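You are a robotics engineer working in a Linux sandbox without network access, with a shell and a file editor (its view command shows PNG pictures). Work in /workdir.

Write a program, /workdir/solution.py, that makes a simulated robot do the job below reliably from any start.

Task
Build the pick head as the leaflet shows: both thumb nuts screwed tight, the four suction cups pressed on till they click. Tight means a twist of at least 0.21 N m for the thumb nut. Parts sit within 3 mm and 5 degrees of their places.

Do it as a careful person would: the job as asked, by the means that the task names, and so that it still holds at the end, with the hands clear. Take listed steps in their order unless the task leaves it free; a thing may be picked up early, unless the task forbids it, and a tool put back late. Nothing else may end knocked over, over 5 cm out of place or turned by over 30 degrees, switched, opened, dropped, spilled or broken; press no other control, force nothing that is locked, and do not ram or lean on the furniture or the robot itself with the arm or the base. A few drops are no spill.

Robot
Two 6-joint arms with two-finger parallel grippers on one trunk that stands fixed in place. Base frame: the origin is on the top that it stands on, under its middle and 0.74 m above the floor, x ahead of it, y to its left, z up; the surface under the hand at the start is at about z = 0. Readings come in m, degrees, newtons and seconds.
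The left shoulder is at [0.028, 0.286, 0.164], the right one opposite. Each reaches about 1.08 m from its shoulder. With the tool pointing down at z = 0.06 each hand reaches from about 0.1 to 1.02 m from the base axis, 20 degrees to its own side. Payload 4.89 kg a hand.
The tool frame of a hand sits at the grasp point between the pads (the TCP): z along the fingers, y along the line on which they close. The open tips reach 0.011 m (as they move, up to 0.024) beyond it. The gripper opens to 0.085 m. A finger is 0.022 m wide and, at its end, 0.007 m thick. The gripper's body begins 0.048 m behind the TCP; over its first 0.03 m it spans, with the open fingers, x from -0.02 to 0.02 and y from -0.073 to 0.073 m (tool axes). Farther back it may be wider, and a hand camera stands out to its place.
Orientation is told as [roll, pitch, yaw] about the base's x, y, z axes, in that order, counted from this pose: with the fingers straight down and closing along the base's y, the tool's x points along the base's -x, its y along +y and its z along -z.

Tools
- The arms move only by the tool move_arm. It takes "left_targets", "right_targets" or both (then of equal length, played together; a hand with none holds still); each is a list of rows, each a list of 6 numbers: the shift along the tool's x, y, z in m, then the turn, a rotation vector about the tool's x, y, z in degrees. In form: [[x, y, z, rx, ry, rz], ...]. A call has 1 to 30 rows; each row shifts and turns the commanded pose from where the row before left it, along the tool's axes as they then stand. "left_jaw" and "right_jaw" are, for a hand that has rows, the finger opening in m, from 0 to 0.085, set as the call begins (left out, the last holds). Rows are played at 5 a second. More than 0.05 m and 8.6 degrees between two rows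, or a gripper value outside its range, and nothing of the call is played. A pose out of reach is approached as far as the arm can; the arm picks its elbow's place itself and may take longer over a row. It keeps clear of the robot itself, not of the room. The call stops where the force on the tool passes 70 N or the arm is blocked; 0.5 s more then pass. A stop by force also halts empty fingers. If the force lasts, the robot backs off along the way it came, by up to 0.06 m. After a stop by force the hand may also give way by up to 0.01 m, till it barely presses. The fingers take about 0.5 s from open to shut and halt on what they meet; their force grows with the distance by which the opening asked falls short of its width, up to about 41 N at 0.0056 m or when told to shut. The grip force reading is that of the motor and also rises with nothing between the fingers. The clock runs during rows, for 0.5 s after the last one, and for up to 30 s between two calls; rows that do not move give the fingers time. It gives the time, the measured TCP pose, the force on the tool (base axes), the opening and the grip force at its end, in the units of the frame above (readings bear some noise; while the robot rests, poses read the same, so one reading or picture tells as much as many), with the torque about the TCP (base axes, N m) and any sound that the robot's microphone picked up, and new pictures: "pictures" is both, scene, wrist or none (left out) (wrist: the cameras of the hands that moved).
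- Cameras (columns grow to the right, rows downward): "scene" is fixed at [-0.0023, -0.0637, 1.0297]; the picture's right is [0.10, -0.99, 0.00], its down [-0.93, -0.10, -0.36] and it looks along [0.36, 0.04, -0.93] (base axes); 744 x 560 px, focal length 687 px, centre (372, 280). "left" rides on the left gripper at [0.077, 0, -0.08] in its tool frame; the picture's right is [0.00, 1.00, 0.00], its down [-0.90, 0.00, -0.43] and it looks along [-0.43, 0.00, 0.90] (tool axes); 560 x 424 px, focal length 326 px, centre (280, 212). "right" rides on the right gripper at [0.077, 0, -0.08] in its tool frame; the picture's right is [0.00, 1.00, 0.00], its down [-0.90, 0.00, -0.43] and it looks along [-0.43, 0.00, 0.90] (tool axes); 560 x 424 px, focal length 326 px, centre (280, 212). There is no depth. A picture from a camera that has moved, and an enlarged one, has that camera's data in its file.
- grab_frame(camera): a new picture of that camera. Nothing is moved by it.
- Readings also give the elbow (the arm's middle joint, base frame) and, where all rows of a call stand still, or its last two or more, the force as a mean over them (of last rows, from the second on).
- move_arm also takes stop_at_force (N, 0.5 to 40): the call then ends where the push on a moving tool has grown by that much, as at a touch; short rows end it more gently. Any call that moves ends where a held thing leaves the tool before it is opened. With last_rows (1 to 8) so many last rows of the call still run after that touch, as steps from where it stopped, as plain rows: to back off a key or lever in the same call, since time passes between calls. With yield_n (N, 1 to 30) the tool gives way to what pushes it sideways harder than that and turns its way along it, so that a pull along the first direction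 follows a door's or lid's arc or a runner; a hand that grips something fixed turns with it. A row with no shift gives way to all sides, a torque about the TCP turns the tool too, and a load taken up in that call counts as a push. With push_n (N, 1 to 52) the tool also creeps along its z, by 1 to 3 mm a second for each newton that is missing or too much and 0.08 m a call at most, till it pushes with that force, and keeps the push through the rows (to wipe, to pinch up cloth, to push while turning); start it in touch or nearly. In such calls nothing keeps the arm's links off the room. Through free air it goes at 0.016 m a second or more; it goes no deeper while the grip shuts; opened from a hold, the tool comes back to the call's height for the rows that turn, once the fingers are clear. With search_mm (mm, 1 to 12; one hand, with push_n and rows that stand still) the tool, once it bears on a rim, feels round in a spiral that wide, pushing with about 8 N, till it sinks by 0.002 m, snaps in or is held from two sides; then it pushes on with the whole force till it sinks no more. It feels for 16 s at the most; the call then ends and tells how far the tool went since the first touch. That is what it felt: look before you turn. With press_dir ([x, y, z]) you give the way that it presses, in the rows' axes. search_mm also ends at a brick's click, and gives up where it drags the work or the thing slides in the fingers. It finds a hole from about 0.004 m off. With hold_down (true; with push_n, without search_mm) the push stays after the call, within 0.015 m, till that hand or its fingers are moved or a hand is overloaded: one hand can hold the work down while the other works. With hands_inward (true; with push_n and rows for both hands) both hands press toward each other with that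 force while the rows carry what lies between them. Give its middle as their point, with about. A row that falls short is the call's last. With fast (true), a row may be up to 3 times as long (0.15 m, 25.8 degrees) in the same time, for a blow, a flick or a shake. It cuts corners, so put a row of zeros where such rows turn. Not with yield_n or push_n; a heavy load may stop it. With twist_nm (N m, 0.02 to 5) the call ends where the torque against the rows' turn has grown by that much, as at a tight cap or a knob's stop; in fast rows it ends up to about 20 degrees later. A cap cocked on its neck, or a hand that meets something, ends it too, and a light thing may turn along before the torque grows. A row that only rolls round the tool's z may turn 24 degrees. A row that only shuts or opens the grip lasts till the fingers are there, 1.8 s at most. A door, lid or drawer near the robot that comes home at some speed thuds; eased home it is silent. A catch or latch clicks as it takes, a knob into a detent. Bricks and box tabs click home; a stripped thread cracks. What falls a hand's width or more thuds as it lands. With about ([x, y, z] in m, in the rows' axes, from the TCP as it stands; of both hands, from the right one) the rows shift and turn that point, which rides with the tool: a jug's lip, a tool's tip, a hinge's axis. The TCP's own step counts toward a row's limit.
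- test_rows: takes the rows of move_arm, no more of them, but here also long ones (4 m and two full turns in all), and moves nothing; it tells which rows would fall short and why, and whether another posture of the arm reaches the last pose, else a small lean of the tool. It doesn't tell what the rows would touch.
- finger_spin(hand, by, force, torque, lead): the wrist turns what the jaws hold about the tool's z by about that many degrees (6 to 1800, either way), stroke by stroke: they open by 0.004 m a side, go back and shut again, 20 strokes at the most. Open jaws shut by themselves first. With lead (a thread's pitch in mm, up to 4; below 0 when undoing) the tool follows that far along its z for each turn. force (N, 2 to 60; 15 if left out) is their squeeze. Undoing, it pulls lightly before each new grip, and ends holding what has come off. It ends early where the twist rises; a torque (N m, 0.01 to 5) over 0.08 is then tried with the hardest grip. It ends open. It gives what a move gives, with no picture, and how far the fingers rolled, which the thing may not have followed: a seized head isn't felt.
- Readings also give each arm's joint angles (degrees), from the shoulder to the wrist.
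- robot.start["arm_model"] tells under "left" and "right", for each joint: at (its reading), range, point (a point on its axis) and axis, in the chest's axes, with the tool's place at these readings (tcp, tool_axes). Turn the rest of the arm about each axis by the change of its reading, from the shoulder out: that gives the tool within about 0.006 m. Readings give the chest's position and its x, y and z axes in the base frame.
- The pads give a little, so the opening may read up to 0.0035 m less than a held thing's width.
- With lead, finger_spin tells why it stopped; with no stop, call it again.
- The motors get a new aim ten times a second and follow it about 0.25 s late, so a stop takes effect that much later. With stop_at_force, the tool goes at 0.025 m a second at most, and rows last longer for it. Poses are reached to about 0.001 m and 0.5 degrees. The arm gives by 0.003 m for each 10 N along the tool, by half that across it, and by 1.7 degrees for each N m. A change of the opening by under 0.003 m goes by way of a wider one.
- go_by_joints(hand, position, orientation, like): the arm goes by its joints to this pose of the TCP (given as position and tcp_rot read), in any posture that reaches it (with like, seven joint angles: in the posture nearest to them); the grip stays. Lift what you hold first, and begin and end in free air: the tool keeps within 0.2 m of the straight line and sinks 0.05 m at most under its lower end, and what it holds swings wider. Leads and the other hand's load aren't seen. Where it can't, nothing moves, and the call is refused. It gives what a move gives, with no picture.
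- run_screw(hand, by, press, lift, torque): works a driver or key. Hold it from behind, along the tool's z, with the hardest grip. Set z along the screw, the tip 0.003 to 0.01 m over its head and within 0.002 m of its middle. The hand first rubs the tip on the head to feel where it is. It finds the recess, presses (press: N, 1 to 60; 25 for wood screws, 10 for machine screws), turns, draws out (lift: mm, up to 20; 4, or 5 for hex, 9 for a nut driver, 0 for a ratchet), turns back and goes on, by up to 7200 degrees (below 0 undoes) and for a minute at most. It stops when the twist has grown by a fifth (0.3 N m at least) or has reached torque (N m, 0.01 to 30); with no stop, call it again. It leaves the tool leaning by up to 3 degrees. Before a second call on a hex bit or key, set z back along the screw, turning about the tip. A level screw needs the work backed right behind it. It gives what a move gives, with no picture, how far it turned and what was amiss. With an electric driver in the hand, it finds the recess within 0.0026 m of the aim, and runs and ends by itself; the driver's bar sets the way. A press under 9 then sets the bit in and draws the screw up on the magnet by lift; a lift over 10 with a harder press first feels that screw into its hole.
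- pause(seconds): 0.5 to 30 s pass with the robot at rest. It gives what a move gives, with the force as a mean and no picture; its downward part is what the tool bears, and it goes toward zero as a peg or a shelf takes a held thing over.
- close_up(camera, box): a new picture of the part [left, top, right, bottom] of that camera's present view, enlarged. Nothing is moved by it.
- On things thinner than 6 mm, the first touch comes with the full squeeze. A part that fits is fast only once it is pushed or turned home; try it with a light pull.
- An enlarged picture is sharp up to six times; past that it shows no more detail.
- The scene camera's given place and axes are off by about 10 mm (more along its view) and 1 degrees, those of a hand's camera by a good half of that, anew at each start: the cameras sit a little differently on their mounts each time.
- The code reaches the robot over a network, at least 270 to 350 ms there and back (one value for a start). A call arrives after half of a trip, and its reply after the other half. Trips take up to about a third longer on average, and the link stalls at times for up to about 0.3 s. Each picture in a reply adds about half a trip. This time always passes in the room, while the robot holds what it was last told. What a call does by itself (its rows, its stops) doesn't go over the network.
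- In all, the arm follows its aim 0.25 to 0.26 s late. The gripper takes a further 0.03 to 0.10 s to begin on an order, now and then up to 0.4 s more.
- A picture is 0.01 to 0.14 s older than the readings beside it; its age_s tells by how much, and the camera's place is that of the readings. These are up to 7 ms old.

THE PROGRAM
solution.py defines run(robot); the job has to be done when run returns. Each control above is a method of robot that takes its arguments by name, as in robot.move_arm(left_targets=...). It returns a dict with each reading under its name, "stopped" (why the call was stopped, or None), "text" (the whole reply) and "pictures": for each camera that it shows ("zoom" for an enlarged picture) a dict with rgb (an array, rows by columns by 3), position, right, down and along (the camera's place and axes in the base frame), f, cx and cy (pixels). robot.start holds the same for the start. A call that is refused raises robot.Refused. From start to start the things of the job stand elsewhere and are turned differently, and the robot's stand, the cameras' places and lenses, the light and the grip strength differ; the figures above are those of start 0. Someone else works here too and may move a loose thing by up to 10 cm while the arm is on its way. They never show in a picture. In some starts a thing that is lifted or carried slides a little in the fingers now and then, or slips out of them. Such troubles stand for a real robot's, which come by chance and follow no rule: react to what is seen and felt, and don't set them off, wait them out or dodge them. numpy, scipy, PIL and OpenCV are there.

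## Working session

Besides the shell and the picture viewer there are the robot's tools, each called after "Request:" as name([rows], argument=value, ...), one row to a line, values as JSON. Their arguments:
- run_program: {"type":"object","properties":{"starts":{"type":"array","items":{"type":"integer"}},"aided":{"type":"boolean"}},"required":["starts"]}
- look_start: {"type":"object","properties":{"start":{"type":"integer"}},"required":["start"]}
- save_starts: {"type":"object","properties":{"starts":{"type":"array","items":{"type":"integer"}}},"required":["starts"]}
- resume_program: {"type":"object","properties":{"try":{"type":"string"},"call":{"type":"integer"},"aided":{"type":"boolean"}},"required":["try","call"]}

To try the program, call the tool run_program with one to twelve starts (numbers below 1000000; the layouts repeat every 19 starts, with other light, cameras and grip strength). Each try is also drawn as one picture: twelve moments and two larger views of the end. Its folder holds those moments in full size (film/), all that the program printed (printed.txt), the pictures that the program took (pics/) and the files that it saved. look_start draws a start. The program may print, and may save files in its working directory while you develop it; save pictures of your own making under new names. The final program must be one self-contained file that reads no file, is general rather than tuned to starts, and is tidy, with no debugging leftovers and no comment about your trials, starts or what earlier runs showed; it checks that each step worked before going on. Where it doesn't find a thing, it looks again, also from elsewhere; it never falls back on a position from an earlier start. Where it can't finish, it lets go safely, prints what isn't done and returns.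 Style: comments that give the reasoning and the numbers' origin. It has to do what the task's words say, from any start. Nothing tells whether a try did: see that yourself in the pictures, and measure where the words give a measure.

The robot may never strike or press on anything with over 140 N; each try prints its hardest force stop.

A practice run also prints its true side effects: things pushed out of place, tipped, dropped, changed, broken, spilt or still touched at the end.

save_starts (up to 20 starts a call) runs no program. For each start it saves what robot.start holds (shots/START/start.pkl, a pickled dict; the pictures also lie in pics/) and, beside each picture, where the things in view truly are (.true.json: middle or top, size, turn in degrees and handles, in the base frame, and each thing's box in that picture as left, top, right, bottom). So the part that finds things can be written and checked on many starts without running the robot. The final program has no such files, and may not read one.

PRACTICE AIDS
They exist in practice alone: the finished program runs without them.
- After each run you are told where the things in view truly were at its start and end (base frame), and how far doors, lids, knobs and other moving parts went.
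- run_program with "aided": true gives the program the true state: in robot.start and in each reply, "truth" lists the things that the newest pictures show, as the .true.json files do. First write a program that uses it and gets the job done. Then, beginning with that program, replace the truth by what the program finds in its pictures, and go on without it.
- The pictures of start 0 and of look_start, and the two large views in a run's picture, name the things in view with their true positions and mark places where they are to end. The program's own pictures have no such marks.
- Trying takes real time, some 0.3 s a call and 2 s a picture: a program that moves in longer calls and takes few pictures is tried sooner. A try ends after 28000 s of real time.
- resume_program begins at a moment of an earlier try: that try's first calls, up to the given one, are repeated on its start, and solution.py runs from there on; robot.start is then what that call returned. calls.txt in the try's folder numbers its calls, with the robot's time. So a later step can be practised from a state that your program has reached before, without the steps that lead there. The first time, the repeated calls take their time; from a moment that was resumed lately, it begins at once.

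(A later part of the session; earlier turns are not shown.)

```bash
cd /workdir && cat src/60_hand.py
```

```text
# -------------------------------------------------------------------- moving

# Raised high, with the shoulder swung back so that the other hand can reach in under it.
PARKED = np.radians([35, -5, 22, 60, 90, 0])
SELF_GAP = 0.035  # the arm's controller balks at some postures with less room than this
ROW_SHIFT, ROW_TURN = 0.045, math.radians(7.8)  # a little under the limits for one row
STILL = 2  # rows of rest before a picture, which may be 0.14 s old
TOUCH = 6  # newtons: ten times the force reading's noise


def straight(start, goal, stride=ROW_SHIFT):
    step = difference(goal, start)
    count = math.ceil(max(np.linalg.norm(step[:3]) / stride, np.linalg.norm(step[3:]) / ROW_TURN, 1))
    return [nudged(start, step * (i + 1) / count) for i in range(count)]


def crowding(own_gap):
    """The cost of a posture with so little room to the robot itself: 15 at 30 mm, 60 at 20 mm."""
    return 60 * (np.maximum(SELF_GAP + 0.005 - own_gap, 0) / 0.02) ** 2


def travel_time(a, b):
    return (abs(a - b) * [3, 2.5, 2, 1.5, 1.5, 1.5]).max(-1)


class Hand:
    """One arm with its gripper and camera. While it works, the other one is parked."""

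    def __init__(self, name, robot, readings, bench):
        self.name, self.robot, self.readings, self.bench = name, robot, readings, bench
        self.linkage = Linkage(name, robot.start)
        self.parked_spheres = self.linkage.all_spheres(PARKED, WIDE_OPEN)
        self.other = None
        self.mount, self.bench_tint = CAMERA, 0.0
        self.aim, self.aim_age = self.pose, 1
        self.perch = self.aim[2, 3]  # the height at which its last free travel ended
        self.load, self.width = None, 0.0  # the held part, posed in the tool frame, and its width between the pads
        self.clicked = False
        self.mishaps = []  # postures from which something went wrong, each with the cost of trying it again

    def reading(self, name):
        return self.readings[f"{self.name}_{name}"]

    @property
    def pose(self):
        return frame(tool_axes(*self.reading("tcp_rot")), self.reading("position"))

    @property
    def joints(self):
        return np.radians(np.delete(self.reading("joint angles"), 2))

    @property
    def opening(self):
        return self.reading("opening")

    @property
    def is_parked(self):
        return abs(self.joints - PARKED).max() < 0.05

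    @property
    def held(self):
        return Thing(self.load.shape, self.pose @ self.load.pose)

    @property
    def overhead(self):
        """The way out after coming down to something."""
        return shifted(self.aim, max(self.perch - self.aim[2, 3], 0) * UP)

    @property
    def has_grip(self):
        """Whether the opening suits the part's width; the pads give by up to 3.5 mm."""
        return -0.0045 < self.opening - self.width < 0.002

    def spheres(self):
        spheres = self.linkage.all_spheres(self.joints, round(self.opening, 3))
        return np.vstack([spheres, carry_spheres(self.held.pose, self.load.shape.spheres)]) if self.load else spheres

    def heed(self, reply, aim=None):
        """Takes in a reply. Rows count from the commanded pose, which can't be read; as each move
        ends about 0.5 mm off at random, it is estimated by a running mean."""
        self.readings.update(reply)
        self.clicked |= bool(re.search("heard:.*(snap|click)", reply["text"]))
        self.aim_age = 0 if aim is None else self.aim_age + 1
        if aim is None:
            self.aim = self.pose
        else:
            self.aim = nudged(aim, difference(self.pose, aim) / min(self.aim_age, 3))
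        if self.load and not self.has_grip:
            raise Setback(f"the {self.load.shape.name} has left the fingers")
        return reply

    def play(self, poses, jaw=None, rest=0, **options):
        """Runs through the poses and stays for some rows; the reply's "stopped" tells if it didn't."""
        steps = [np.linalg.inv(before) @ after for before, after in itertools.pairwise([self.aim, *poses])]
        rows = [np.r_[step[:3, 3], np.degrees(rotvec(step[:3, :3]))].tolist() for step in steps] + [[0] * 6] * rest
        if jaw is not None:
            options[f"{self.name}_jaw"] = float(jaw)
        for i in range(0, len(rows), 30):
            reply = self.robot.move_arm(**{f"{self.name}_targets": rows[i:i + 30]}, **options)
            if "out of reach" in reply["text"]:
                self.heed(reply)
                self.mishaps.append((self.joints, 40))
                self.ease()
                raise OutOfReach(f"the {self.name} arm fell short")
            if reply["stopped"] or "push_n" in options:
                return self.heed(reply)
        return self.heed(reply, poses[-1] if len(poses) else self.aim)

    def ease(self):
        """After a balk, steps 3 mm aside, the way that leaves the most room to the robot itself."""
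        steps = [turn(UP, yaw) @ X * 0.003 for yaw in range(0, 360, 45)]
        q, _ = self.linkage.inverse(np.array([shifted(self.aim, step) for step in steps]))
        step = steps[self.gaps(q, self.opening)[0].argmax()] @ self.aim[:3, :3]
        self.heed(self.robot.move_arm(**{f"{self.name}_targets": [[*step.tolist(), 0, 0, 0]]}))

    def move(self, goal, jaw=None, rest=0):
        """In a straight line, through what should be free air."""
        self.run_through(straight(self.aim, goal), jaw, rest)

    def run_through(self, poses, jaw=None, rest=0):
        if stopped := self.play(poses, jaw, rest)["stopped"]:
            raise Setback(f"the {self.name} arm stopped: {stopped}")

    def feel(self, goal, force=TOUCH):
        """Creeps toward the goal; tells whether it touched something on the way."""
        return bool(self.play(straight(self.aim, goal, 0.004), stop_at_force=force)["stopped"])

    def press(self, force, **options):
        """Presses straight down, however the tool leans."""
        self.play([], rest=3, push_n=force, press_dir=(-self.aim[2, :3]).tolist(), **options)

    def set_jaw(self, jaw):
        self.play([], jaw, rest=1)

    def let_go(self, jaw=None):
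        self.load = None
        self.set_jaw(jaw or min(self.opening + 0.008, WIDE_OPEN))
        self.move(self.overhead)

    def gaps(self, q, jaw, gripper=True):
        """For a stack of postures: the room to the robot itself, and to all else (with or without the gripper)."""
        root, fore, wrist = self.linkage.spheres(q)
        tool = hand_spheres(round(jaw, 3))
        if self.load is not None:
            tool = np.vstack([tool, carry_spheres(self.load.pose, self.load.shape.spheres)])
        tool = carry_spheres(self.linkage.forward(q), tool)
        to_other = sphere_gap(np.concatenate([root, fore, wrist, tool], -2), self.other.parked_spheres)
        to_bench = self.bench.gap(np.concatenate([fore, wrist, *[tool] * gripper], -2))
        return np.minimum(self.linkage.own_gap(q, round(jaw, 3)), to_other), to_bench

    def rows_between(self, a, b):
        """Postures on the straight way through joint space, each within one row of the last."""
        count = 1
        while True:
            q = np.linspace(a, b, count + 1)
            poses = self.linkage.forward(q)
            shift = np.linalg.norm(np.diff(poses[:, :3, 3], axis=0), axis=1).max()
            twist = Rotation.from_matrix(poses[1:, :3, :3] @ np.swapaxes(poses[:-1, :3, :3], 1, 2)).magnitude().max()
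            excess = max(shift / ROW_SHIFT, twist / ROW_TURN, abs(q[1] - q[0]).max() / 0.3)
            if excess <= 1:
                return q[1:]
            count = math.ceil(count * excess)

    def ways(self, ends):
        """Yields postures to go by between two. Low ways come first: what slips out falls less far."""
        poses = self.linkage.forward(ends)
        in_front = frame(FINGERS_DOWN, (0.36, -0.15 * self.linkage.side, 0))  # where the hand can roll freely
        for detour, height in itertools.product((False, True), (0, 0.1, 0.14, 0.2, 0.27, 0.34, 0.42)):
            stops = np.array([poses[0], *[in_front] * 2 * detour, poses[1]])
            stops[:, 2, 3] = np.maximum(stops[:, 2, 3], height)
            q, able = self.linkage.inverse(stops, spare=0)
            q[:, 5] = ends[:, 5].repeat(1 + detour)
            yield q[able]
        # Out of a tight corner, no plain way may lead; then clear postures round both ends are tried at random.
        q = np.clip(ends + np.random.default_rng(0).normal(0, 0.3, (400, 2, 6)), *0.97 * self.linkage.limits.T)
        own_gap, gap = self.gaps(q, WIDE_OPEN)
        clear = (own_gap > SELF_GAP) & (gap > 0.02) & self.linkage.inverse(self.linkage.forward(q))[1]
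        yield from itertools.islice(zip(q[clear[:, 0], 0], q[clear[:, 1], 1]), 60)

    def route(self, goal, jaw):
        """A clear way to the goal posture, failing that a narrow one, or None."""
        ends, narrow = np.array([self.joints, goal]), []
        own_room, end_room = self.gaps(ends, jaw)
        own_room = min(SELF_GAP, own_room.min() - 0.003)
        for way in self.ways(ends):
            corners = itertools.pairwise([ends[0], *way, goal])
            path = np.vstack([self.rows_between(a, b) for a, b in corners if abs(a - b).max() > 1e-4] or [goal])
            own_gap, gap = self.gaps(path, jaw)
            # 15 mm of room are wanted, but near an end that has less, only a steady gain on the way aside.
            away = self.linkage.forward(path)[:, None, :2, 3] - self.linkage.forward(ends)[:, :2, 3]
            enough = (end_room - 0.002 + 0.1 * np.linalg.norm(away, axis=-1)).min(1)
            lack = max(own_room - own_gap.min(), 0.015 - gap.min(where=gap < enough, initial=1))
            if lack <= 0:
                return path
            if lack < 0.01:
                narrow.append((lack, path))
        return min(narrow, key=first)[1] if narrow else None

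    def follow(self, path, jaw=None, rest=0):
        try:
            self.run_through(self.linkage.forward(path), jaw, rest)
        finally:
            self.perch = self.aim[2, 3]

    def travel(self, goal, jaw=None, rest=0):
        self.other.park()
        q, able = self.linkage.inverse(goal, spare=0.01)
        path = self.route(q, max(self.opening, jaw or 0)) if able else None
        if path is None:
            self.mishaps.append((q, 25))
            raise OutOfReach(f"there is no clear way for the {self.name} arm")
        self.follow(path, jaw, rest)

    def park(self):
        if not self.is_parked:
            path = self.route(PARKED, self.opening)
            if path is None:
                raise OutOfReach(f"there is no clear way to park the {self.name} arm")
            self.follow(path)

    def effort(self, q):
        """Roughly the seconds that it takes to get to each posture, parking the other arm included."""
        return travel_time(q, self.joints) + 5 * (not self.other.is_parked)

    def wariness(self, q):
        """An added cost for postures like those from which something went wrong. The roll matters least."""
        return sum(cost * np.exp(-(abs(q - bad)[..., :5].max(-1) / 0.4) ** 2) * (1 - np.sin((q - bad)[..., 5]) ** 2 / 2)
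                   for bad, cost in self.mishaps)

    def picture(self, picture):
        return View(self, self.pose, cv2.GaussianBlur(picture["rgb"], (0, 0), 0.7), picture["f"],
                    np.array([picture["cx"], picture["cy"]]) - 0.5,
                    np.vstack([self.spheres(), self.other.spheres(), MAST]))

    def look(self):
        reply = self.robot.grab_frame(camera=self.name)
        view = self.picture(reply["pictures"][self.name])
        # The bench's blue fills most of a view; its tint differs from camera to camera.
        blues = blueness(view.rgb)[view.clear]
        blues = blues[(blues > 0.15) & (blues < 0.75)]
        if len(blues) > 0.25 * view.clear.size:
            self.bench_tint = float(np.median(blues))
        return view

    def zoom(self, view, point, radius):
        """An enlargement of the present view round a point. Past six times it would gain nothing."""
        size = np.array(view.rgb.shape[1::-1])
        half = size / 2 * np.clip(2 * radius / view.grain(point) / size[1], 1 / 6, 1)
        middle = np.clip(view.project(point), half, size - half)
        box_ = np.rint(np.r_[middle - half, middle + half]).astype(int).tolist()
        return self.picture(self.robot.close_up(camera=self.name, box=box_)["pictures"]["zoom"])

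    def measure_load(self, view):
        """Corrects how the held part sits in the fingers, where it may have slid.

        One camera judges distance poorly, so a bolder guess has to fit clearly better: the part has
        kept its place, or slid the way its weight pulls, or shifted and turned anyhow between the pads.
        """
        held, tool, shape = self.held, self.pose, self.load.shape
        zoom = [replace(self.zoom(view, held.middle, shape.radius + 0.012), robot=np.empty((0, 4)))]
        half, tip = self.width / 2 + 0.0063, tip_reach(self.width)
        fingers = [Thing(FINGER, tool @ frame(place=(0, y, tip))) for y in (-half, half)]
        level = unit(np.cross(tool[:3, 1], UP))
        axes = np.c_[level, tool[:3, 1], np.cross(level, tool[:3, 1])]
        tilted = [posed(shape, held.middle, turn(axes[:, 1], tilt) @ held.pose[:3, :3])
                  for tilt in span(24, math.degrees(min(0.07, 0.0025 / shape.radius)))]
        finder = Finder(shape, zoom, held.middle, shape.radius + 0.012, fingers)
        # It counts as kept if it is within the millimetre that a grip may be off, however little of it shows.
        kept = likeness(fit(held, zoom, spread(0.0007, 0.5), fingers, FINE), zoom, fingers, fewest=20), held
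        slid = finder.among([held], shifts((0, 0, 0.012), axes), spread((0.00015, 0.0003, 0.003), 0.3, axes))
        turned = finder.among(tilted, shifts((0.01, 0, 0.012), axes),
                              spread((0.002, 0.0003, 0.003), (0.3, 4, 0.3), axes))
        bolder = [(like - doubt, seen) for (like, seen), doubt in ((slid, 0.08), (turned, 0.16)) if like > FAINT]
        self.load.pose = np.linalg.inv(tool) @ max([kept, *bolder], key=first)[1].pose


def look_at(hands, target, distance, slant=25, unlike=()):
    """Takes a view of the target from about that distance and slant, with one of the hands.

    It picks the handiest place with a free line of sight, turned away from the views in `unlike`.
    """
    options = []
    choices = grid((1, 1.3, 1.7), {slant, 0, 25, 45}, range(0, 360, 15))
    axes = np.array([tool_axes(0, 25.5 - s, yaw) for _, s, yaw in choices])
    eyes = target - distance * choices[:, :1] * (axes @ CAMERA[:3, 2])
    poses = np.array([frame(a, eye - a @ CAMERA[:3, 3]) for a, eye in zip(axes, eyes)])
    drawback = 20 * (choices[:, 0] - 1) + 0.2 * abs(choices[:, 1] - slant)
    for view in unlike:
        apart = Rotation.from_matrix(axes @ view.tool[:3, :3].T).magnitude()
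        drawback += 20 * np.maximum(0, 1 - apart / math.radians(90))
    for hand in hands:
        q, able = hand.linkage.inverse(poses)
        cost = drawback + hand.effort(q) + hand.wariness(q)
        options += [(cost[i], hand, q[i], eyes[i]) for i in np.flatnonzero(able)]
    for _, hand, q, eye in sorted(options, key=first):
        sight = chain(target + 0.03 * unit(eye - target), eye, 0.0, 24)
        robot = np.vstack([*hand.linkage.spheres(q), hand.other.parked_spheres, MAST])
        own_gap, gap = hand.gaps(q[None], WIDE_OPEN)
        if own_gap[0] < SELF_GAP or gap[0] < 0.02 or sphere_gap(sight, robot) < 0.01:
            continue
        try:
            hand.travel(hand.linkage.forward(q), None if hand.load else WIDE_OPEN, STILL)
        except OutOfReach:
            continue
        return hand.look()
    raise OutOfReach("there is no place to look from")
```

```bash
cd /workdir && cat src/40_view.py
```

```text
# ------------------------------------------------------------------ pictures

def sample(image, pixels, outside=0):
    """The image's values at the nearest pixels."""
    column, row = np.moveaxis(np.rint(pixels).astype(int), -1, 0)
    within = (column >= 0) & (column < image.shape[1]) & (row >= 0) & (row < image.shape[0])
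    return np.where(within, image[row * within, column * within], outside)


def edge_field(rgb):
    """Edges as complex numbers: the phase is twice the direction across the edge, so light-to-dark
    and dark-to-light are alike; the size nears 1 once the contrast is well above the grain,
    whose energy is 1 to 2."""
    image = rgb.astype(np.float32)
    dx, dy = (cv2.Sobel(image, -1, *order, scale=1 / 8) for order in ((1, 0), (0, 1)))
    xx, yy, xy = (cv2.transform(a * b, np.ones((1, 3))) for a, b in ((dx, dx), (dy, dy), (dx, dy)))
    return (xx - yy + 2j * xy) / (xx + yy + 8)


def blurred(image, sigma):
    if np.iscomplexobj(image):
        return blurred(image.real, sigma) + 1j * blurred(image.imag, sigma)
    return cv2.GaussianBlur(image, (0, 0), sigma)


def disc(width):
    return cv2.getStructuringElement(cv2.MORPH_ELLIPSE, (width, width))


def edge_phase(pixels):
    """What edge_field holds, conjugated, on an edge through these pairs of pixels."""
    along = unit(pixels[..., 1, :] - pixels[..., 0, :])
    return -(along[..., 0] - 1j * along[..., 1]) ** 2


@dataclass(eq=False)
class View:
    """A hand camera's picture. Its place follows from the tool's pose and the hand's calibration."""
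    hand: "Hand"
    tool: np.ndarray
    rgb: np.ndarray
    focal: float
    centre: np.ndarray
    robot: np.ndarray  # the robot's spheres when the picture was taken

    @property
    def camera(self):
        return self.tool @ self.hand.mount

    @property
    def eye(self):
        return self.camera[:3, 3]

    def project(self, points):
        camera = self.camera
        seen = (points - camera[:3, 3]) @ camera[:3, :3]
        return seen[..., :2] * (self.focal / np.maximum(seen[..., 2:], 0.01)) + self.centre

    def grain(self, point):
        """The size of a pixel at that point."""
        return (point - self.eye) @ self.camera[:3, 2] / self.focal

    def clear(self):
        """The pixels that the robot doesn't cover, with room for an uncalibrated camera."""
        height, width = self.rgb.shape[:2]
        column, row = np.meshgrid(np.linspace(0, width, 70), np.linspace(0, height, 53))
        rays = unit(np.dstack([column - self.centre[0], row - self.centre[1], self.focal + 0 * row]))
        centres = (self.robot[:, :3] - self.eye) @ self.camera[:3, :3]
        # The arm's joints have square rims beyond their spheres, and are as blue as the bench.
        radii = self.robot[:, 3] + np.where((self.robot[:, 3] > 0.041) & (self.robot[:, 2] > 0.12), 0.02, 0.005)
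        tangent = (centres ** 2).sum(1) - radii ** 2
        covered = (rays @ centres[tangent > 0].T > np.sqrt(tangent[tangent > 0])).any(-1)
        return cv2.resize(covered.astype(np.float32), (width, height)) < 0.3

    def shows(self, points):
        return sample(self.clear, self.project(points), False)

    def tint(self):
        """Log of blue over red, less the bench's own. Shadows and exposure cancel in this ratio."""
        return blueness(self.rgb) - self.hand.bench_tint

    def hue(self, shape):
        """How much each pixel has the part's colour; clearly so from 1 on. Steel has none of its own."""
        if shape is CUP:
            return self.tint() / 0.3
        if shape in (BUSH, NUT):  # brass has more green than blue, unless it mirrors the bench
            return 0.5 + np.log((self.rgb[..., 1] + np.float32(4)) / (self.rgb[..., 2] + np.float32(4))) / 0.7
        return np.ones(self.rgb.shape[:2])

    def edges(self, shape):
        """The edge field where it could come from that shape: this leaves out shadows and most clutter."""
        return edge_field(self.rgb) * self.clear * cv2.dilate(np.uint8(self.hue(shape) > 0.5), disc(5))

    def around(self, point, radius, grain):
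        """The cut-out round a point, shrunk where its pixels are finer than the grain."""
        size = np.array(self.rgb.shape[1::-1])
        middle, reach = self.project(point), radius / self.grain(point)
        low = np.clip(middle - reach, 0, size - 16).astype(int)
        high = np.clip(middle + reach, low + 16, size).astype(int)
        scale = min(1.0, self.grain(point) / grain)
        rgb, clear = (cv2.resize(image[low[1]:high[1], low[0]:high[0]], None, fx=scale, fy=scale,
                                 interpolation=cv2.INTER_AREA) for image in (self.rgb, self.clear.view(np.uint8)))
        cut = replace(self, rgb=rgb, focal=self.focal * scale, centre=(self.centre - low + 0.5) * scale - 0.5)
        cut.clear = clear > 0
        return cut

    def cover(self, things, margin, decks=False):
        """For each pixel, the height of the thing (or just its deck) that it shows; NaN where it shows none."""
        image = np.full(self.rgb.shape[:2], np.nan, np.float32)
        solids = [solid[len(solid) // 2 * decks:] for thing in things
                  for solid in thing.corners(margin)[:1 if decks else None]]
        for solid in sorted(solids, key=lambda corners: corners[:, 2].max()):
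            if self.grain(solid).min() > 0:
                outline = cv2.convexHull(np.rint(self.project(solid)).astype(np.int32))
                cv2.fillConvexPoly(image, outline, float(solid[:, 2].max()))
        return image

    def marks(self, thing, others=()):
        """The thing's edge marks, in its own frame, that neither the robot nor the others hide."""
        marks = thing.shape.edges(thing.local(self.eye))
        points = carry(thing.pose, marks[:, 0])
        shown = self.shows(points)
        middle = thing.middle
        for other in others:
            if math.dist(other.middle, middle) < other.shape.radius + thing.shape.radius + 0.03:
                rays = points[:, None] + unit(self.eye - points)[:, None] * np.geomspace(0.002, 0.1, 28)[:, None]
                shown &= other.distance(rays).min(1) > -0.2 * MM
        return marks[shown]


def blueness(rgb):
    logs = np.log(rgb[..., ::2] + np.float32(4))
    return logs[..., 1] - logs[..., 0]


# ------------------------------------------------------- fitting shapes to edges

def spread(shift, degrees, axes=np.eye(3)):
    """How firmly a fit is tied to its first pose: the inverse covariance for these deviations."""
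    deviation = np.r_[np.broadcast_to(shift, 3), np.radians(np.broadcast_to(degrees, 3))] + 1e-6
    both = np.kron(np.eye(2), axes)
    return both @ np.diag(deviation ** -2.0) @ both.T


STANDING = spread((0.01, 0.01, 0), (0, 0, 10))
MOUNTING = spread(0.007, 0.7)  # the data sheet's tolerance for a hand camera
COARSE, FINE = (1.0, 1.0), (0.5, 0.5, 0.25)  # a fit's passes, in mm a pixel; each pulls from 2 to 3 pixels off
SURE, FAINT = 0.5, 0.35  # the likeness from which a shape counts as found, and as present where expected
FEW_MARKS = 70  # fewer fit somewhere by chance; every shape has over 100


class Match:
    """Where one picture shows a thing's edges: the strongest edge near each projected mark."""

    def __init__(self, view, thing, marks, reach):
        pixels = view.project(carry(thing.pose, marks))
        along = unit(pixels[:, 1] - pixels[:, 0])
        across = along[:, ::-1] * [1, -1]
        steps = np.arange(-reach - 1, reach + 1.1, 0.5)
        comb = pixels[:, :1] + steps[:, None] * across[:, None]
        colours = sum(cv2.remap(view.rgb, (comb + k * along[:, None]).astype(np.float32), None, cv2.INTER_CUBIC,
                                borderMode=cv2.BORDER_REPLICATE) / 3 for k in (-1, 0, 1))
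        slope = np.linalg.norm(colours[:, 2:] - colours[:, :-2], axis=2)
        before, here, after, steps = slope[:, :-2], slope[:, 1:-1], slope[:, 2:], steps[2:-2]
        merit = np.sqrt(here) * ((here >= before) & (here > after)) * np.exp(-(steps / reach) ** 2)
        best = np.arange(len(marks)), merit.argmax(1)
        before, here, after = before[best], here[best], after[best]
        offset = steps[best[1]] + np.clip((before - after) / np.minimum(before - 2 * here + after, -1e-6), -1, 1) / 4
        self.view, self.points, self.across, self.reach = view, marks[:, 0], across, reach
        self.found = pixels[:, 0] + offset[:, None] * across
        self.weight = (merit[best] > 0) * here ** 2 / (here ** 2 + 8 ** 2)  # grain gives slopes of about 3

    def equations(self, pose):
        """Each mark's miss in pixels and weight, and its change with a step of the thing and of the mount."""
        view, points = self.view, carry(pose, self.points)
        camera, pixels = view.camera, view.project(points)
        miss = ((self.found - pixels) * self.across).sum(1)
        inward = -((pixels - view.centre) * self.across).sum(1) / view.focal
        pull = np.c_[self.across, inward] @ camera[:3, :3].T / view.grain(points)[:, None]
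        by_thing = np.c_[pull, np.cross(points - pose[:3, 3], pull)]
        by_mount = -np.c_[pull @ view.tool[:3, :3], np.cross(points - camera[:3, 3], pull) @ view.tool[:3, :3]]
        return miss, self.weight, by_thing, by_mount


def solve(thing, matches, start, tie, hands=()):
    """Moves the thing, and these hands' camera mounts, to suit the matches (robust Gauss-Newton)."""
    for slack in (4, 2, 1, 1):
        normal = linalg.block_diag(tie, *[MOUNTING] * len(hands))
        wish = normal @ np.concatenate([difference(start, thing.pose), *(difference(CAMERA, h.mount) for h in hands)])
        for match in matches:
            miss, weight, by_thing, by_mount = match.equations(thing.pose)
            slopes = np.hstack([by_thing, *(by_mount * (hand is match.view.hand) for hand in hands)])
            weight = weight / (1 + (miss / (slack * match.reach / 4)) ** 2)
            normal, wish = normal + slopes.T * weight @ slopes, wish + slopes.T @ (weight * miss)
        steps = np.linalg.solve(normal, wish).reshape(-1, 6)
        thing.pose = nudged(thing.pose, steps[0])
        for hand, step in zip(hands, steps[1:]):
            hand.mount = nudged(hand.mount, step)


def fit(thing, views, tie, others=(), grains=COARSE + FINE):
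    """A copy of the thing, drawn onto the edges in the views from coarse to fine."""
    fitted = Thing(thing.shape, thing.pose)
    for grain in grains:
        cuts = [view.around(fitted.middle, 1.3 * thing.shape.radius + 0.008, grain * MM) for view in views]
        marks = [(cut, cut.marks(fitted, others)) for cut in cuts]
        matches = [Match(cut, fitted, shown, 3 if grain >= 1 else 2) for cut, shown in marks if len(shown)]
        solve(fitted, matches, thing.pose, tie)
    return fitted


def likeness(thing, views, others=(), fewest=FEW_MARKS):
    """How well the views show the thing's edges: about 0 on bare bench or clutter, 1 at the very best."""
    total = count = 0
    for view in views:
        cut = view.around(thing.middle, 1.3 * thing.shape.radius, 0.35 * MM)
        pixels = cut.project(carry(thing.pose, cut.marks(thing, others)))
        total += (sample(cut.edges(thing.shape), pixels[:, 0]) * edge_phase(pixels)).real.sum()
        count += len(pixels)
    return total / max(count, fewest)


def likeliest(things, views, others):
    return max(((likeness(thing, views, others), thing) for thing in things), key=first)


class EdgeMap:
    """Tells for every place in an edge field at once how well some marks fit there."""

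    def __init__(self, field, border):
        self.size = field.shape
        self.padded = [fft.next_fast_len(length + math.ceil(border)) for length in field.shape]
        self.spectrum = fft.fft2(blurred(field.astype(np.complex64), 1.0), self.padded)

    def scores(self, pixels):
        stamp = np.zeros(self.padded, np.complex64)
        at = -np.rint(pixels[:, 0, ::-1]).astype(int) % self.padded
        np.add.at(stamp, tuple(at.T), edge_phase(pixels) / len(pixels))
        return fft.ifft2(self.spectrum * fft.fft2(stamp)).real[:self.size[0], :self.size[1]]


def find_flat(shape, views, area, floor=0.0):
    """The best place for a level shape in the area (x from, x to, y from, y to), by its top face's edges.

    The views are mapped onto that face's plane, where the edges have one size and only slide and turn.
    """
    cell, top = 0.0025, shape.marks[0, 0, 2]
    marks = shape.marks[np.isclose(shape.marks[:, 0, 2], top)]
    x, y = np.meshgrid(np.arange(*area[:2], cell), np.arange(*area[2:], cell))
    plane = np.dstack([x, y, floor + top + 0 * x])
    field, count = 0, 0
    for view in views:
        pixels = view.project(plane).astype(np.float32)
        shown = sample(view.clear, pixels, False)
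        flat = cv2.remap(view.rgb, pixels, None, cv2.INTER_LINEAR, borderMode=cv2.BORDER_REPLICATE)
        field, count = field + edge_field(flat) * shown, count + shown
    edges, options = EdgeMap(field / np.maximum(count, 1), shape.radius / cell), []
    for yaw in range(0, 180, 3):  # all these shapes look the same after half a turn
        scores = edges.scores((marks @ turn(UP, yaw).T)[..., :2] / cell)
        options.append((scores.max(), yaw, scores.argmax()))
    _, yaw, at = max(options)
    return Thing(shape, frame(turn(UP, yaw), (x.flat[at], y.flat[at], floor)))


def posed(shape, middle, rotation):
    return Thing(shape, frame(rotation, middle - rotation[:, 2] * shape.height / 2))


def resting(shape, spot, yaw, tilt):
    """A part that is tilted so far, with its middle over the spot and its lowest point level with it."""
    depth = -(shape.corners() @ turn(Y, tilt)[2]).min() + shape.height / 2 * math.cos(math.radians(tilt))
    return posed(shape, spot + depth * UP, turn(UP, yaw) @ turn(Y, tilt))


def shifts(reach, axes=np.eye(3), step=0.002):
    """Shifts up to the reach along each of the axes."""
    return grid(*(span(length, step) for length in reach)) @ axes.T


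class Finder:
    """Searches the views for a part, within a radius of a place."""

    def __init__(self, shape, views, place, radius, others, grain=1.1 * MM):
        self.shape, self.views, self.place, self.others = shape, views, place, others
        self.cuts = [view.around(place, radius, grain) for view in views]
        self.maps = [EdgeMap(cut.edges(shape), shape.radius / cut.grain(place)) for cut in self.cuts]

    def slid(self, guess, moves):
        """The guess, shifted by that one of the moves which suits the edges best; with its score."""
        scores, middle = np.zeros(len(moves)), guess.middle
        for cut, edges in zip(self.cuts, self.maps):
            marks = cut.project(carry(guess.pose, guess.shape.edges(guess.local(cut.eye)))) - cut.project(middle)
            scores += sample(edges.scores(marks), cut.project(middle + moves))
        return scores.max(), Thing(guess.shape, shifted(guess.pose, moves[scores.argmax()]))

    def leaders(self, guesses, moves, count):
        """The best few of the slid guesses that differ from each other."""
        chosen = []
        for _, thing in sorted((self.slid(guess, moves) for guess in guesses), key=first, reverse=True):
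            if len(chosen) < count and all(angle(thing.axis, other.axis) > 15
                                           or math.dist(thing.middle, other.middle) > 0.005 for other in chosen):
                chosen.append(thing)
        return chosen

    def among(self, guesses, moves, tie, count=2):
        """The best fit that these guesses lead to, with its likeness."""
        fits = [fit(start, self.views, tie, self.others) for start in self.leaders(guesses, moves, count)]
        return likeliest(fits, self.views, self.others)

    def resting(self, floors, attitudes):
        return [resting(self.shape, np.r_[self.place[:2], z], *attitude) for z in floors for attitude in attitudes]

    def upright(self, floors):
        """Tries the part standing upright at these heights."""
        return max((self.among(self.resting([z], [(0, 0)]), shifts((0.012, 0.012, 0)), STANDING) for z in floors),
                   key=first)

    def at_rest(self, floors, reach):
        """Tries the ways that a turned part rests on a level floor: upright, on its head, or lying any way round."""
        lying = [(yaw, STEP_OF[self.shape].lie) for yaw in range(0, 360, 8)]
        guesses = self.resting(floors, [(0, 0), (0, 180), *lying])
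        fits = [settle(guess, self.views, self.others) for guess in self.leaders(guesses, shifts((reach, reach, 0)), 5)]
        return likeliest(fits, self.views, self.others)

    def askew(self, floors):
        """Tries every attitude of a turned part that leans on something, from about these heights up.

        Each tilt sends its own leaders on: seen end-on, a part would fit any round blob better at first.
        """
        step, fits = math.degrees(0.006 / self.shape.radius), []  # its ends move by 6 mm
        for tilt in 90 + span(90, 90 / round(90 / step)):
            yaws = np.linspace(0, 360, round(360 * math.sin(math.radians(tilt)) / step) or 1, endpoint=False)
            guesses = self.resting(np.add(floors, 0.005), grid(yaws, [tilt]))
            for guess in self.leaders(guesses, shifts((0.024, 0.024, 0.006)), 1 + (abs(tilt - 90) < 45)):
                guess, = self.leaders(nods(guess, step / 2), shifts((0.004,) * 3), 1)
                fits.append(settle_askew(guess, self.views, self.others, step / 4))
        return likeliest(fits, self.views, self.others)


def nods(part, degrees):
    """The part as it is, and tipped so far in six directions."""
    turns = [np.eye(3), *(turn(turn(UP, yaw) @ X, degrees) for yaw in range(0, 360, 60))]
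    return [posed(part.shape, part.middle, part.pose[:3, :3] @ nod) for nod in turns]


def settle(part, views, others):
    """A copy of the part, slid by up to 4 mm and turned a little on its floor to where it suits the edges best.

    Unlike a coarse fit, this isn't led astray by the highlights on steel.
    """
    finder = Finder(part.shape, views, part.middle, part.shape.radius + 0.008, others, 0.5 * MM)
    yaws = span(6, 2) if angle(part.axis, UP) % 180 > 2 else [0]
    guesses = [posed(part.shape, part.middle, turn(UP, yaw) @ part.pose[:3, :3]) for yaw in yaws]
    return fit(finder.leaders(guesses, shifts((0.004, 0.004, 0), step=0.5 * MM), 1)[0], views, STANDING, others, FINE)


def settle_askew(part, views, others, degrees):
    """The same for a part that may also lie higher or lower and be tipped by about that much."""
    finder = Finder(part.shape, views, part.middle, part.shape.radius + 0.008, others, 0.5 * MM)
    for tip in (degrees, degrees / 2):
        part, = finder.leaders(nods(part, tip), shifts((0.003,) * 3, step=0.6 * MM), 1)
    return fit(part, views, spread(0.002, 4), others, FINE)


def confirm(thing, views, others):
    """Tells whether the views show a resting thing about where it is thought to be; if so, corrects its pose.

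    Less proof is needed for a thing being just where it was than for its having moved.
    """
    stayed = fit(thing, views, spread((0.0005, 0.0005, 0), (0, 0, 0.3)), others, FINE)
    moved = settle(thing, views, others) if thing.shape in SMALL else fit(thing, views, STANDING, others)
    like_stayed, like_moved = (likeness(fitted, views, others) for fitted in (stayed, moved))
    if like_moved > max(SURE, like_stayed + 0.04):
        thing.pose = moved.pose
    elif like_stayed > FAINT:
        thing.pose = stayed.pose
    return like_moved > SURE or like_stayed > FAINT
```

```bash
cd /workdir && cat src/70_survey.py
```

```text
# ------------------------------------------------------------------ the survey

FAR, NEAR = 0.42, 0.21  # viewing distances: with the fingers above the leaflets, and for exact work
TRAYS = (RACK, BOARD, BODY)  # parts may lie on these


def signs(view, shapes, known):
    """How much each pixel suggests one of these parts (0 to 1), or NaN where it can't tell."""
    trays = [thing for thing in known if thing.shape in TRAYS]
    parts = [thing for thing in known if thing.shape in SMALL]
    body = [thing for thing in known if thing.shape is BODY]  # its fittings and studs have the parts' colours
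    heights = view.cover(body, 0.003)
    hidden = (~view.clear | ~np.isnan(view.cover(parts, 0.003)) | (heights > BODY.deck + MM)
              | (heights > 0) & np.isnan(view.cover(body, 0, decks=True)))
    if STEM not in shapes:
        sign = view.hue(shapes[0]) > 1
    else:
        # A stem mirrors its surroundings. On the bench it is a little greyer than that and slim ...
        width = round(0.013 / (view.eye[2] / view.focal)) * 2 + 1
        sign = (-view.tint() / 0.25).clip(0, 1)
        bulk = cv2.morphologyEx(np.uint8(sign > 0.5), cv2.MORPH_OPEN, disc(width))
        sign[(cv2.dilate(bulk, disc(9)) > 0) | ~np.isnan(view.cover(known, 0.003))] = np.nan
        # ... and on top of a larger thing it is darker or lighter than that.
        for tray in trays:
            top = ~np.isnan(view.cover([tray], -0.003, decks=True)) & ~hidden
            if top.any():
                light = np.log(view.rgb[top, 1] + 4.0)
                sign[top] = (abs(light - np.median(light)) / 0.7).clip(0, 0.6)
    return np.where(hidden, np.float32(np.nan), sign)


def hunches(views, shapes, known, area):
    """How strongly the views agree on signs of such a part, and where; the likeliest first."""
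    cell = 0.003
    places = np.stack(np.meshgrid(np.arange(*area[:2], cell), np.arange(*area[2:], cell),
                                  np.array([8, 18, 28, 40, 52, 64]) * MM), -1).astype(np.float32)
    votes, count = np.zeros((2, *places.shape[:-1]), np.float32)
    for view in views:
        sign = sample(signs(view, shapes, known), view.project(places), np.nan)
        votes += np.nan_to_num(sign)
        count += ~np.isnan(sign)
    votes = ndimage.gaussian_filter(votes / (count + 0.5) * (count > 1), (1.2, 1.2, 0))
    for thing in known:
        if thing.shape in TRAYS:
            votes[thing.distance(places - 0.005 * UP) < -0.001] = 0
    peaks = (votes == ndimage.maximum_filter(votes, (7, 7, 11))) & (votes > (0.3 if STEM in shapes else 0.45))
    return sorted(zip(votes[peaks], places[peaks].astype(float)), key=first, reverse=True)


def best_views(views, point, count):
    """The sharpest few views of a point, from different directions."""
    chosen = []
    for view in sorted((view for view in views if view.shows(point)), key=lambda view: math.dist(view.eye, point)):
        if all(angle(view.eye - point, other.eye - point) > 10 for other in chosen):
            chosen.append(view)
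    return chosen[:count]


class Lookout:
    """Finds things with the hand cameras and keeps the bench's record true."""

    def __init__(self, hands, bench):
        self.hands, self.bench = hands, bench
        self.doubted = []  # places that needed a closer look

    def doubts_at(self, place):
        return sum(math.dist(place, other) < 0.02 for other in self.doubted)

    def survey(self):
        bench, matches = self.bench, []
        bench.body = self.find_body()
        self.calibrate(FAR, matches)
        views = [match.view for match in matches]
        bench.ground.carve(views, bench.things())
        views += self.sweep(self.area(), views)
        self.calibrate(NEAR, matches)
        for shape in (RACK, BOARD):
            tray = find_flat(shape, views, self.area())
            if confirm(tray, best_views(views, tray.middle, 5), bench.things()):
                bench.fixtures.append(tray)
        self.spot_plate(views, self.area())
        bench.fixtures += [Thing(REST, shifted(plate.pose, -REST.height * UP))
                           for plate in bench.loose if plate.pose[2, 3] > REST.height / 2]
        bench.ground.carve(views, bench.things())
        self.spot_parts(views, self.area())

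    def area(self):
        """Where the job's things may be: in front of the robot, on both sides of the body."""
        y = self.bench.body.middle[1]
        return 0.0, 0.6, y - 0.47, y + 0.47

    def sight_body(self, view, x, y, reach):
        """The body as this one view shows it, which may come from an uncalibrated camera; or None."""
        body = find_flat(BODY, [view], (x - reach, x + reach, y - reach, y + reach))
        body = fit(body, [view], spread(0.01, (1, 1, 5)))
        if body.pose[1, 0] < 0:
            body.pose = body.pose @ frame(turn(UP, 180))
        return body if likeness(body, [view]) > SURE else None

    def find_body(self):
        for x, y in itertools.product((0.3, 0.4, 0.2), (-0.1, -0.35, 0.15, 0.4)):
            with contextlib.suppress(Setback):
                if seen := self.sight_body(look_at(self.hands, np.array([x, y, 0]), FAR, slant=0), x, y, 0.35):
                    heading = unit(seen.pose[:3, 0] * [1, 1, 0])
                    return Thing(BODY, frame(np.c_[heading, np.cross(UP, heading), UP], seen.middle * [1, 1, 0]))
        raise GiveUp("the body is nowhere to be seen")

    def calibrate(self, distance, matches):
        """Learns where each camera sits on its hand from two more views of the body; adds to the matches.

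        Turning the hand tells a shifted camera from a shifted body; near and far views together
        tell a shifted camera from a turned one.
        """
        body = self.bench.body
        for hand in sorted(self.hands, key=lambda hand: hand.is_parked):
            wanted, tried = len(matches) + 2, []
            for _ in range(5):
                with contextlib.suppress(Setback):
                    tried.append(view := look_at([hand], body.middle, distance, unlike=tried))
                    if seen := self.sight_body(view, *body.middle[:2], 0.15):
                        matches.append(Match(view, seen, view.marks(seen, [seen]), 2))
                if len(matches) == wanted:
                    break
            else:
                raise GiveUp(f"the {hand.name} camera can't be calibrated")
        for _ in range(2):
            solve(body, matches, body.pose, STANDING, self.hands)
            matches[:] = [Match(match.view, body, match.view.marks(body, [body]), 2) for match in matches]

    def sweep(self, area, views=(), slant=0):
        """Yields new views until each spot in the area has been seen twice, or can't be seen."""
        x, y = np.meshgrid(np.arange(*area[:2], 0.02), np.arange(*area[2:], 0.02))
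        spots, views = np.dstack([x, y, 0 * x]), list(views)
        wanted = np.full(x.shape, 2.0)
        for foot, radius in [(hand.linkage.base, 0.1) for hand in self.hands] + [((0, 0), 0.08)]:
            wanted[np.hypot(x - foot[0], y - foot[1]) < radius] = 0
        for view in views:
            wanted -= view.shows(spots) & (view.grain(spots) < 1.5 * MM)
        while (ndimage.uniform_filter(wanted.clip(0, 1), 3) > 0.6).any():
            at = min(self.hands, key=lambda hand: hand.is_parked).pose[:3, 3]
            urge = (ndimage.gaussian_filter(wanted.clip(0), 4, mode="constant") * (wanted > 0)
                    / (0.2 + np.hypot(x - at[0], y - at[1]) ** 2))
            target = spots[np.unravel_index(urge.argmax(), x.shape)]
            wanted -= np.linalg.norm(spots - target, axis=-1) < 0.05
            tried = [view for view in views if math.dist(view.eye[:2], target[:2]) < 0.08]
            with contextlib.suppress(Setback):
                views.append(look_at(self.hands, target, FAR, slant, tried))
                wanted -= views[-1].shows(spots) & (views[-1].grain(spots) < 1.5 * MM)
                self.bench.ground.carve(views[-1:], self.bench.things())
                yield views[-1]

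    def spot_plate(self, views, area):
        """Finds the plate if it is missing: on its rest, on the bench, or, if it fell, askew on something."""
        bench, options = self.bench, []
        for floor in (REST.height, 0, RACK.deck, STEP_OF[PLATE].home, 0.072) if bench.missing([PLATE]) else ():
            plate = find_flat(PLATE, views, area, floor)
            near = best_views(views, plate.middle, 5)
            options.append(likeliest([fit(plate, near, tie, bench.things()) for tie in (STANDING, spread(0.01, 5))],
                                     near, bench.things()))
            if options[-1][0] > 0.8:
                break
        like, plate = max(options, key=first, default=(0, None))
        if like > SURE:
            bench.record(plate)

    def spot_parts(self, views, area):
        """Finds the missing small parts: first those that stand upright, then the odd ones from close by."""
        bench, doubts = self.bench, []

        def wanted(place, shapes):
            explained = any(part.distance(place) < 0.008 for part in bench.loose)
            return [] if explained else bench.missing(shapes)

        for shapes in filter(bench.missing, KINDS):
            for vote, place in hunches(views, shapes, bench.things(), area)[:14]:
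                if not wanted(place, shapes):
                    continue
                near = best_views(views, place, 4)
                like, part = max((Finder(shape, near, place, 0.07, bench.things()).upright(bench.floors(shape, place))
                                  for shape in bench.missing(shapes)), key=first)
                # Upright brass shows well; on its edge, a nut half resembles an upright one.
                if like > (0.7 if part.shape in KINDS[0] else SURE) and not self.doubts_at(part.middle):
                    bench.record(part)
                else:
                    doubts.append((vote + like - 0.3 * self.doubts_at(place), place, shapes, [part] * int(like > SURE)))
        doubts.sort(key=first, reverse=True)
        for shapes in KINDS:
            for _, place, _, likely in [doubt for doubt in doubts if doubt[2] is shapes][:5]:
                if wanted(place, shapes):
                    with contextlib.suppress(OutOfReach):
                        self.examine(place, bench.missing(shapes), likely)
        bench.ground.carve(views, bench.things())

    def examine(self, place, shapes, likely=()):
        """Looks closely for one of these parts there, from two sides; if one half shows, from two more."""
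        views, self.doubted = [], [*self.doubted, place]
        for _ in range(2):
            zooms = []
            for _ in range(2):
                views.append(look_at(self.hands, place, NEAR, slant=30, unlike=views))
                zooms.append(views[-1].hand.zoom(views[-1], place, max(0.06, shapes[0].radius)))
            like, part = self.identify(zooms, place, shapes, likely)
            if not 0.4 < like <= SURE:
                break
            place = part.middle
        if like > SURE:
            self.doubted[-1] = part.middle
            self.bench.record(part)
        self.bench.ground.carve(views, self.bench.things())

    def identify(self, zooms, place, shapes, likely):
        """What lies at the place, and its likeness. The less likely an attitude, the better it has to fit."""
        known, options = self.bench.things(), []
        finders = [Finder(shape, zooms, place, 0.07, known) for shape in shapes if shape in SMALL]
        for part in likely:
            seen = fit(part, zooms, spread(0.002, 2), known)
            options.append((likeness(seen, zooms, known), SURE - FAINT, seen))
        for finder in finders:
            like, seen = finder.at_rest(self.bench.floors(finder.shape, place), 0.028)
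            tipped = settle_askew(seen, zooms, known, 6)
            options += [(like, 0, seen), (likeness(tipped, zooms, known), -0.1, tipped)]
        # Unless that fits beyond doubt, it may lean on a thing near by, anywhere up to that thing's top.
        props = [thing.corners()[..., 2].max() for thing in known if thing.distance(place) < 0.02]
        if max(options, key=first)[0] < (0.7 if props else SURE):
            floors = [z for z in np.arange(0, max(props, default=0) + MM, 0.012) if -0.06 < z - place[2] < 0.015]
            options += [(like, -0.05, seen) for like, seen in (finder.askew(floors or [0]) for finder in finders)]
        return max(((like + credit, seen) for like, credit, seen in options), key=first)

    def recheck(self, part, view):
        """Corrects the poses of a part and its neighbours from close by; forgets the part if it isn't there."""
        bench, others = self.bench, self.bench.things(but=part)
        if len(view.marks(part, others)) < FEW_MARKS:  # it is hidden from here, so the fingers will have to tell
            return True
        zoom = [view.hand.zoom(view, part.middle, part.shape.radius + 0.012)]
        there = confirm(part, zoom, others) and (likeness(part, zoom, others) > SURE or self.doubts_at(part.middle))
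        if part.shape in SMALL:  # from afar, some look much the same however they rest
            finder = Finder(part.shape, zoom, part.middle, part.shape.radius + 0.012, others)
            like, seen = finder.at_rest([part.corners()[..., 2].min()], 0.008)
            if like > max(SURE, likeness(part, zoom, others) + 0.1):
                part.pose, there = seen.pose, True
        for other in bench.loose:
            if other is not part and other.distance(part.middle) < 0.05:
                confirm(other, [view], bench.things(but=other))
        if not there:
            bench.loose.remove(part)
            self.doubted.append(part.middle)
        return there

    def review(self, place):
        """After a setback: looks round that place, forgets the parts that are gone and finds missing ones."""
        bench, views = self.bench, []
        place = np.r_[place[:2], 0.02]
        area = (place[0] - 0.2, place[0] + 0.2, place[1] - 0.2, place[1] + 0.2)
        for _ in range(3):
            with contextlib.suppress(OutOfReach):
                views.append(look_at(self.hands, place, 0.3, unlike=views))
        if bench.body.distance(place) < 0.1 and not self.track_body(views):
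            self.refind_body()
        bench.loose = [part for part in bench.loose
                       if part.distance(place) > 0.05 or confirm(part, views, bench.things(but=part))]
        if views:
            self.spot_plate(views, area)
            self.spot_parts(views, area)

    def search_all(self, slant):
        views = list(self.sweep(self.area(), slant=slant))
        self.spot_plate(views, self.area())
        self.spot_parts(views, self.area())

    def track_body(self, views, others=()):
        """The body isn't fastened, so its pose is refreshed whenever it is in sight. Returns its likeness, or 0."""
        bench = self.bench
        # Seen end-on, the body's own edges say little about its place lengthwise, but those of its parts do.
        rims = [ring(10.8, 45, part.pose[0, 3] / MM) for part in bench.fitted if part.shape is BUSH]
        plate = [carry(part.pose, PLATE.marks) for part in bench.fitted if part.shape is PLATE]
        body, others = Thing(copy.copy(BODY), bench.body.pose), [*bench.things(), *others]
        body.shape.marks = np.vstack([BODY.marks, *rims, *plate])
        if not confirm(body, views, others):
            return 0.0
        bench.body.pose = body.pose
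        return likeness(body, views, others)

    def refind_body(self):
        """Looks for the body where it was and round there; keeps which of its ends is which."""
        body, views = self.bench.body, []
        hands = [hand for hand in self.hands if hand.load] or self.hands
        was, (x, y, _) = body.pose, body.middle
        top, floor = (BODY, 0) if self.bench.free_seats(STEP_OF[PLATE]) else (PLATE, STEP_OF[PLATE].home)
        # A held plate covers the middle of each view, so some are aimed beside the body.
        for distance, ahead in ((0.3, 0), (NEAR, 0), (0.33, 0.1), (0.33, -0.1), (0.33, 0)):
            with contextlib.suppress(OutOfReach):
                views.append(look_at(hands, body.middle + ahead * X, distance, unlike=views))
            if len(views) > 1:  # one view leaves its place lengthwise in doubt
                found = find_flat(top, views, (x - 0.25, x + 0.25, y - 0.25, y + 0.25), floor).pose
                options = []
                for pose in (was, found @ frame(turn(UP, 180 * (found[:3, 0] @ was[:3, 0] < 0)), -floor * UP)):
                    body.pose = pose
                    options.append((self.track_body(views), body.pose))
                like, body.pose = max(options, key=first)
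                if like > SURE:
                    return
                body.pose = was
        raise Setback("the body isn't to be seen")
```

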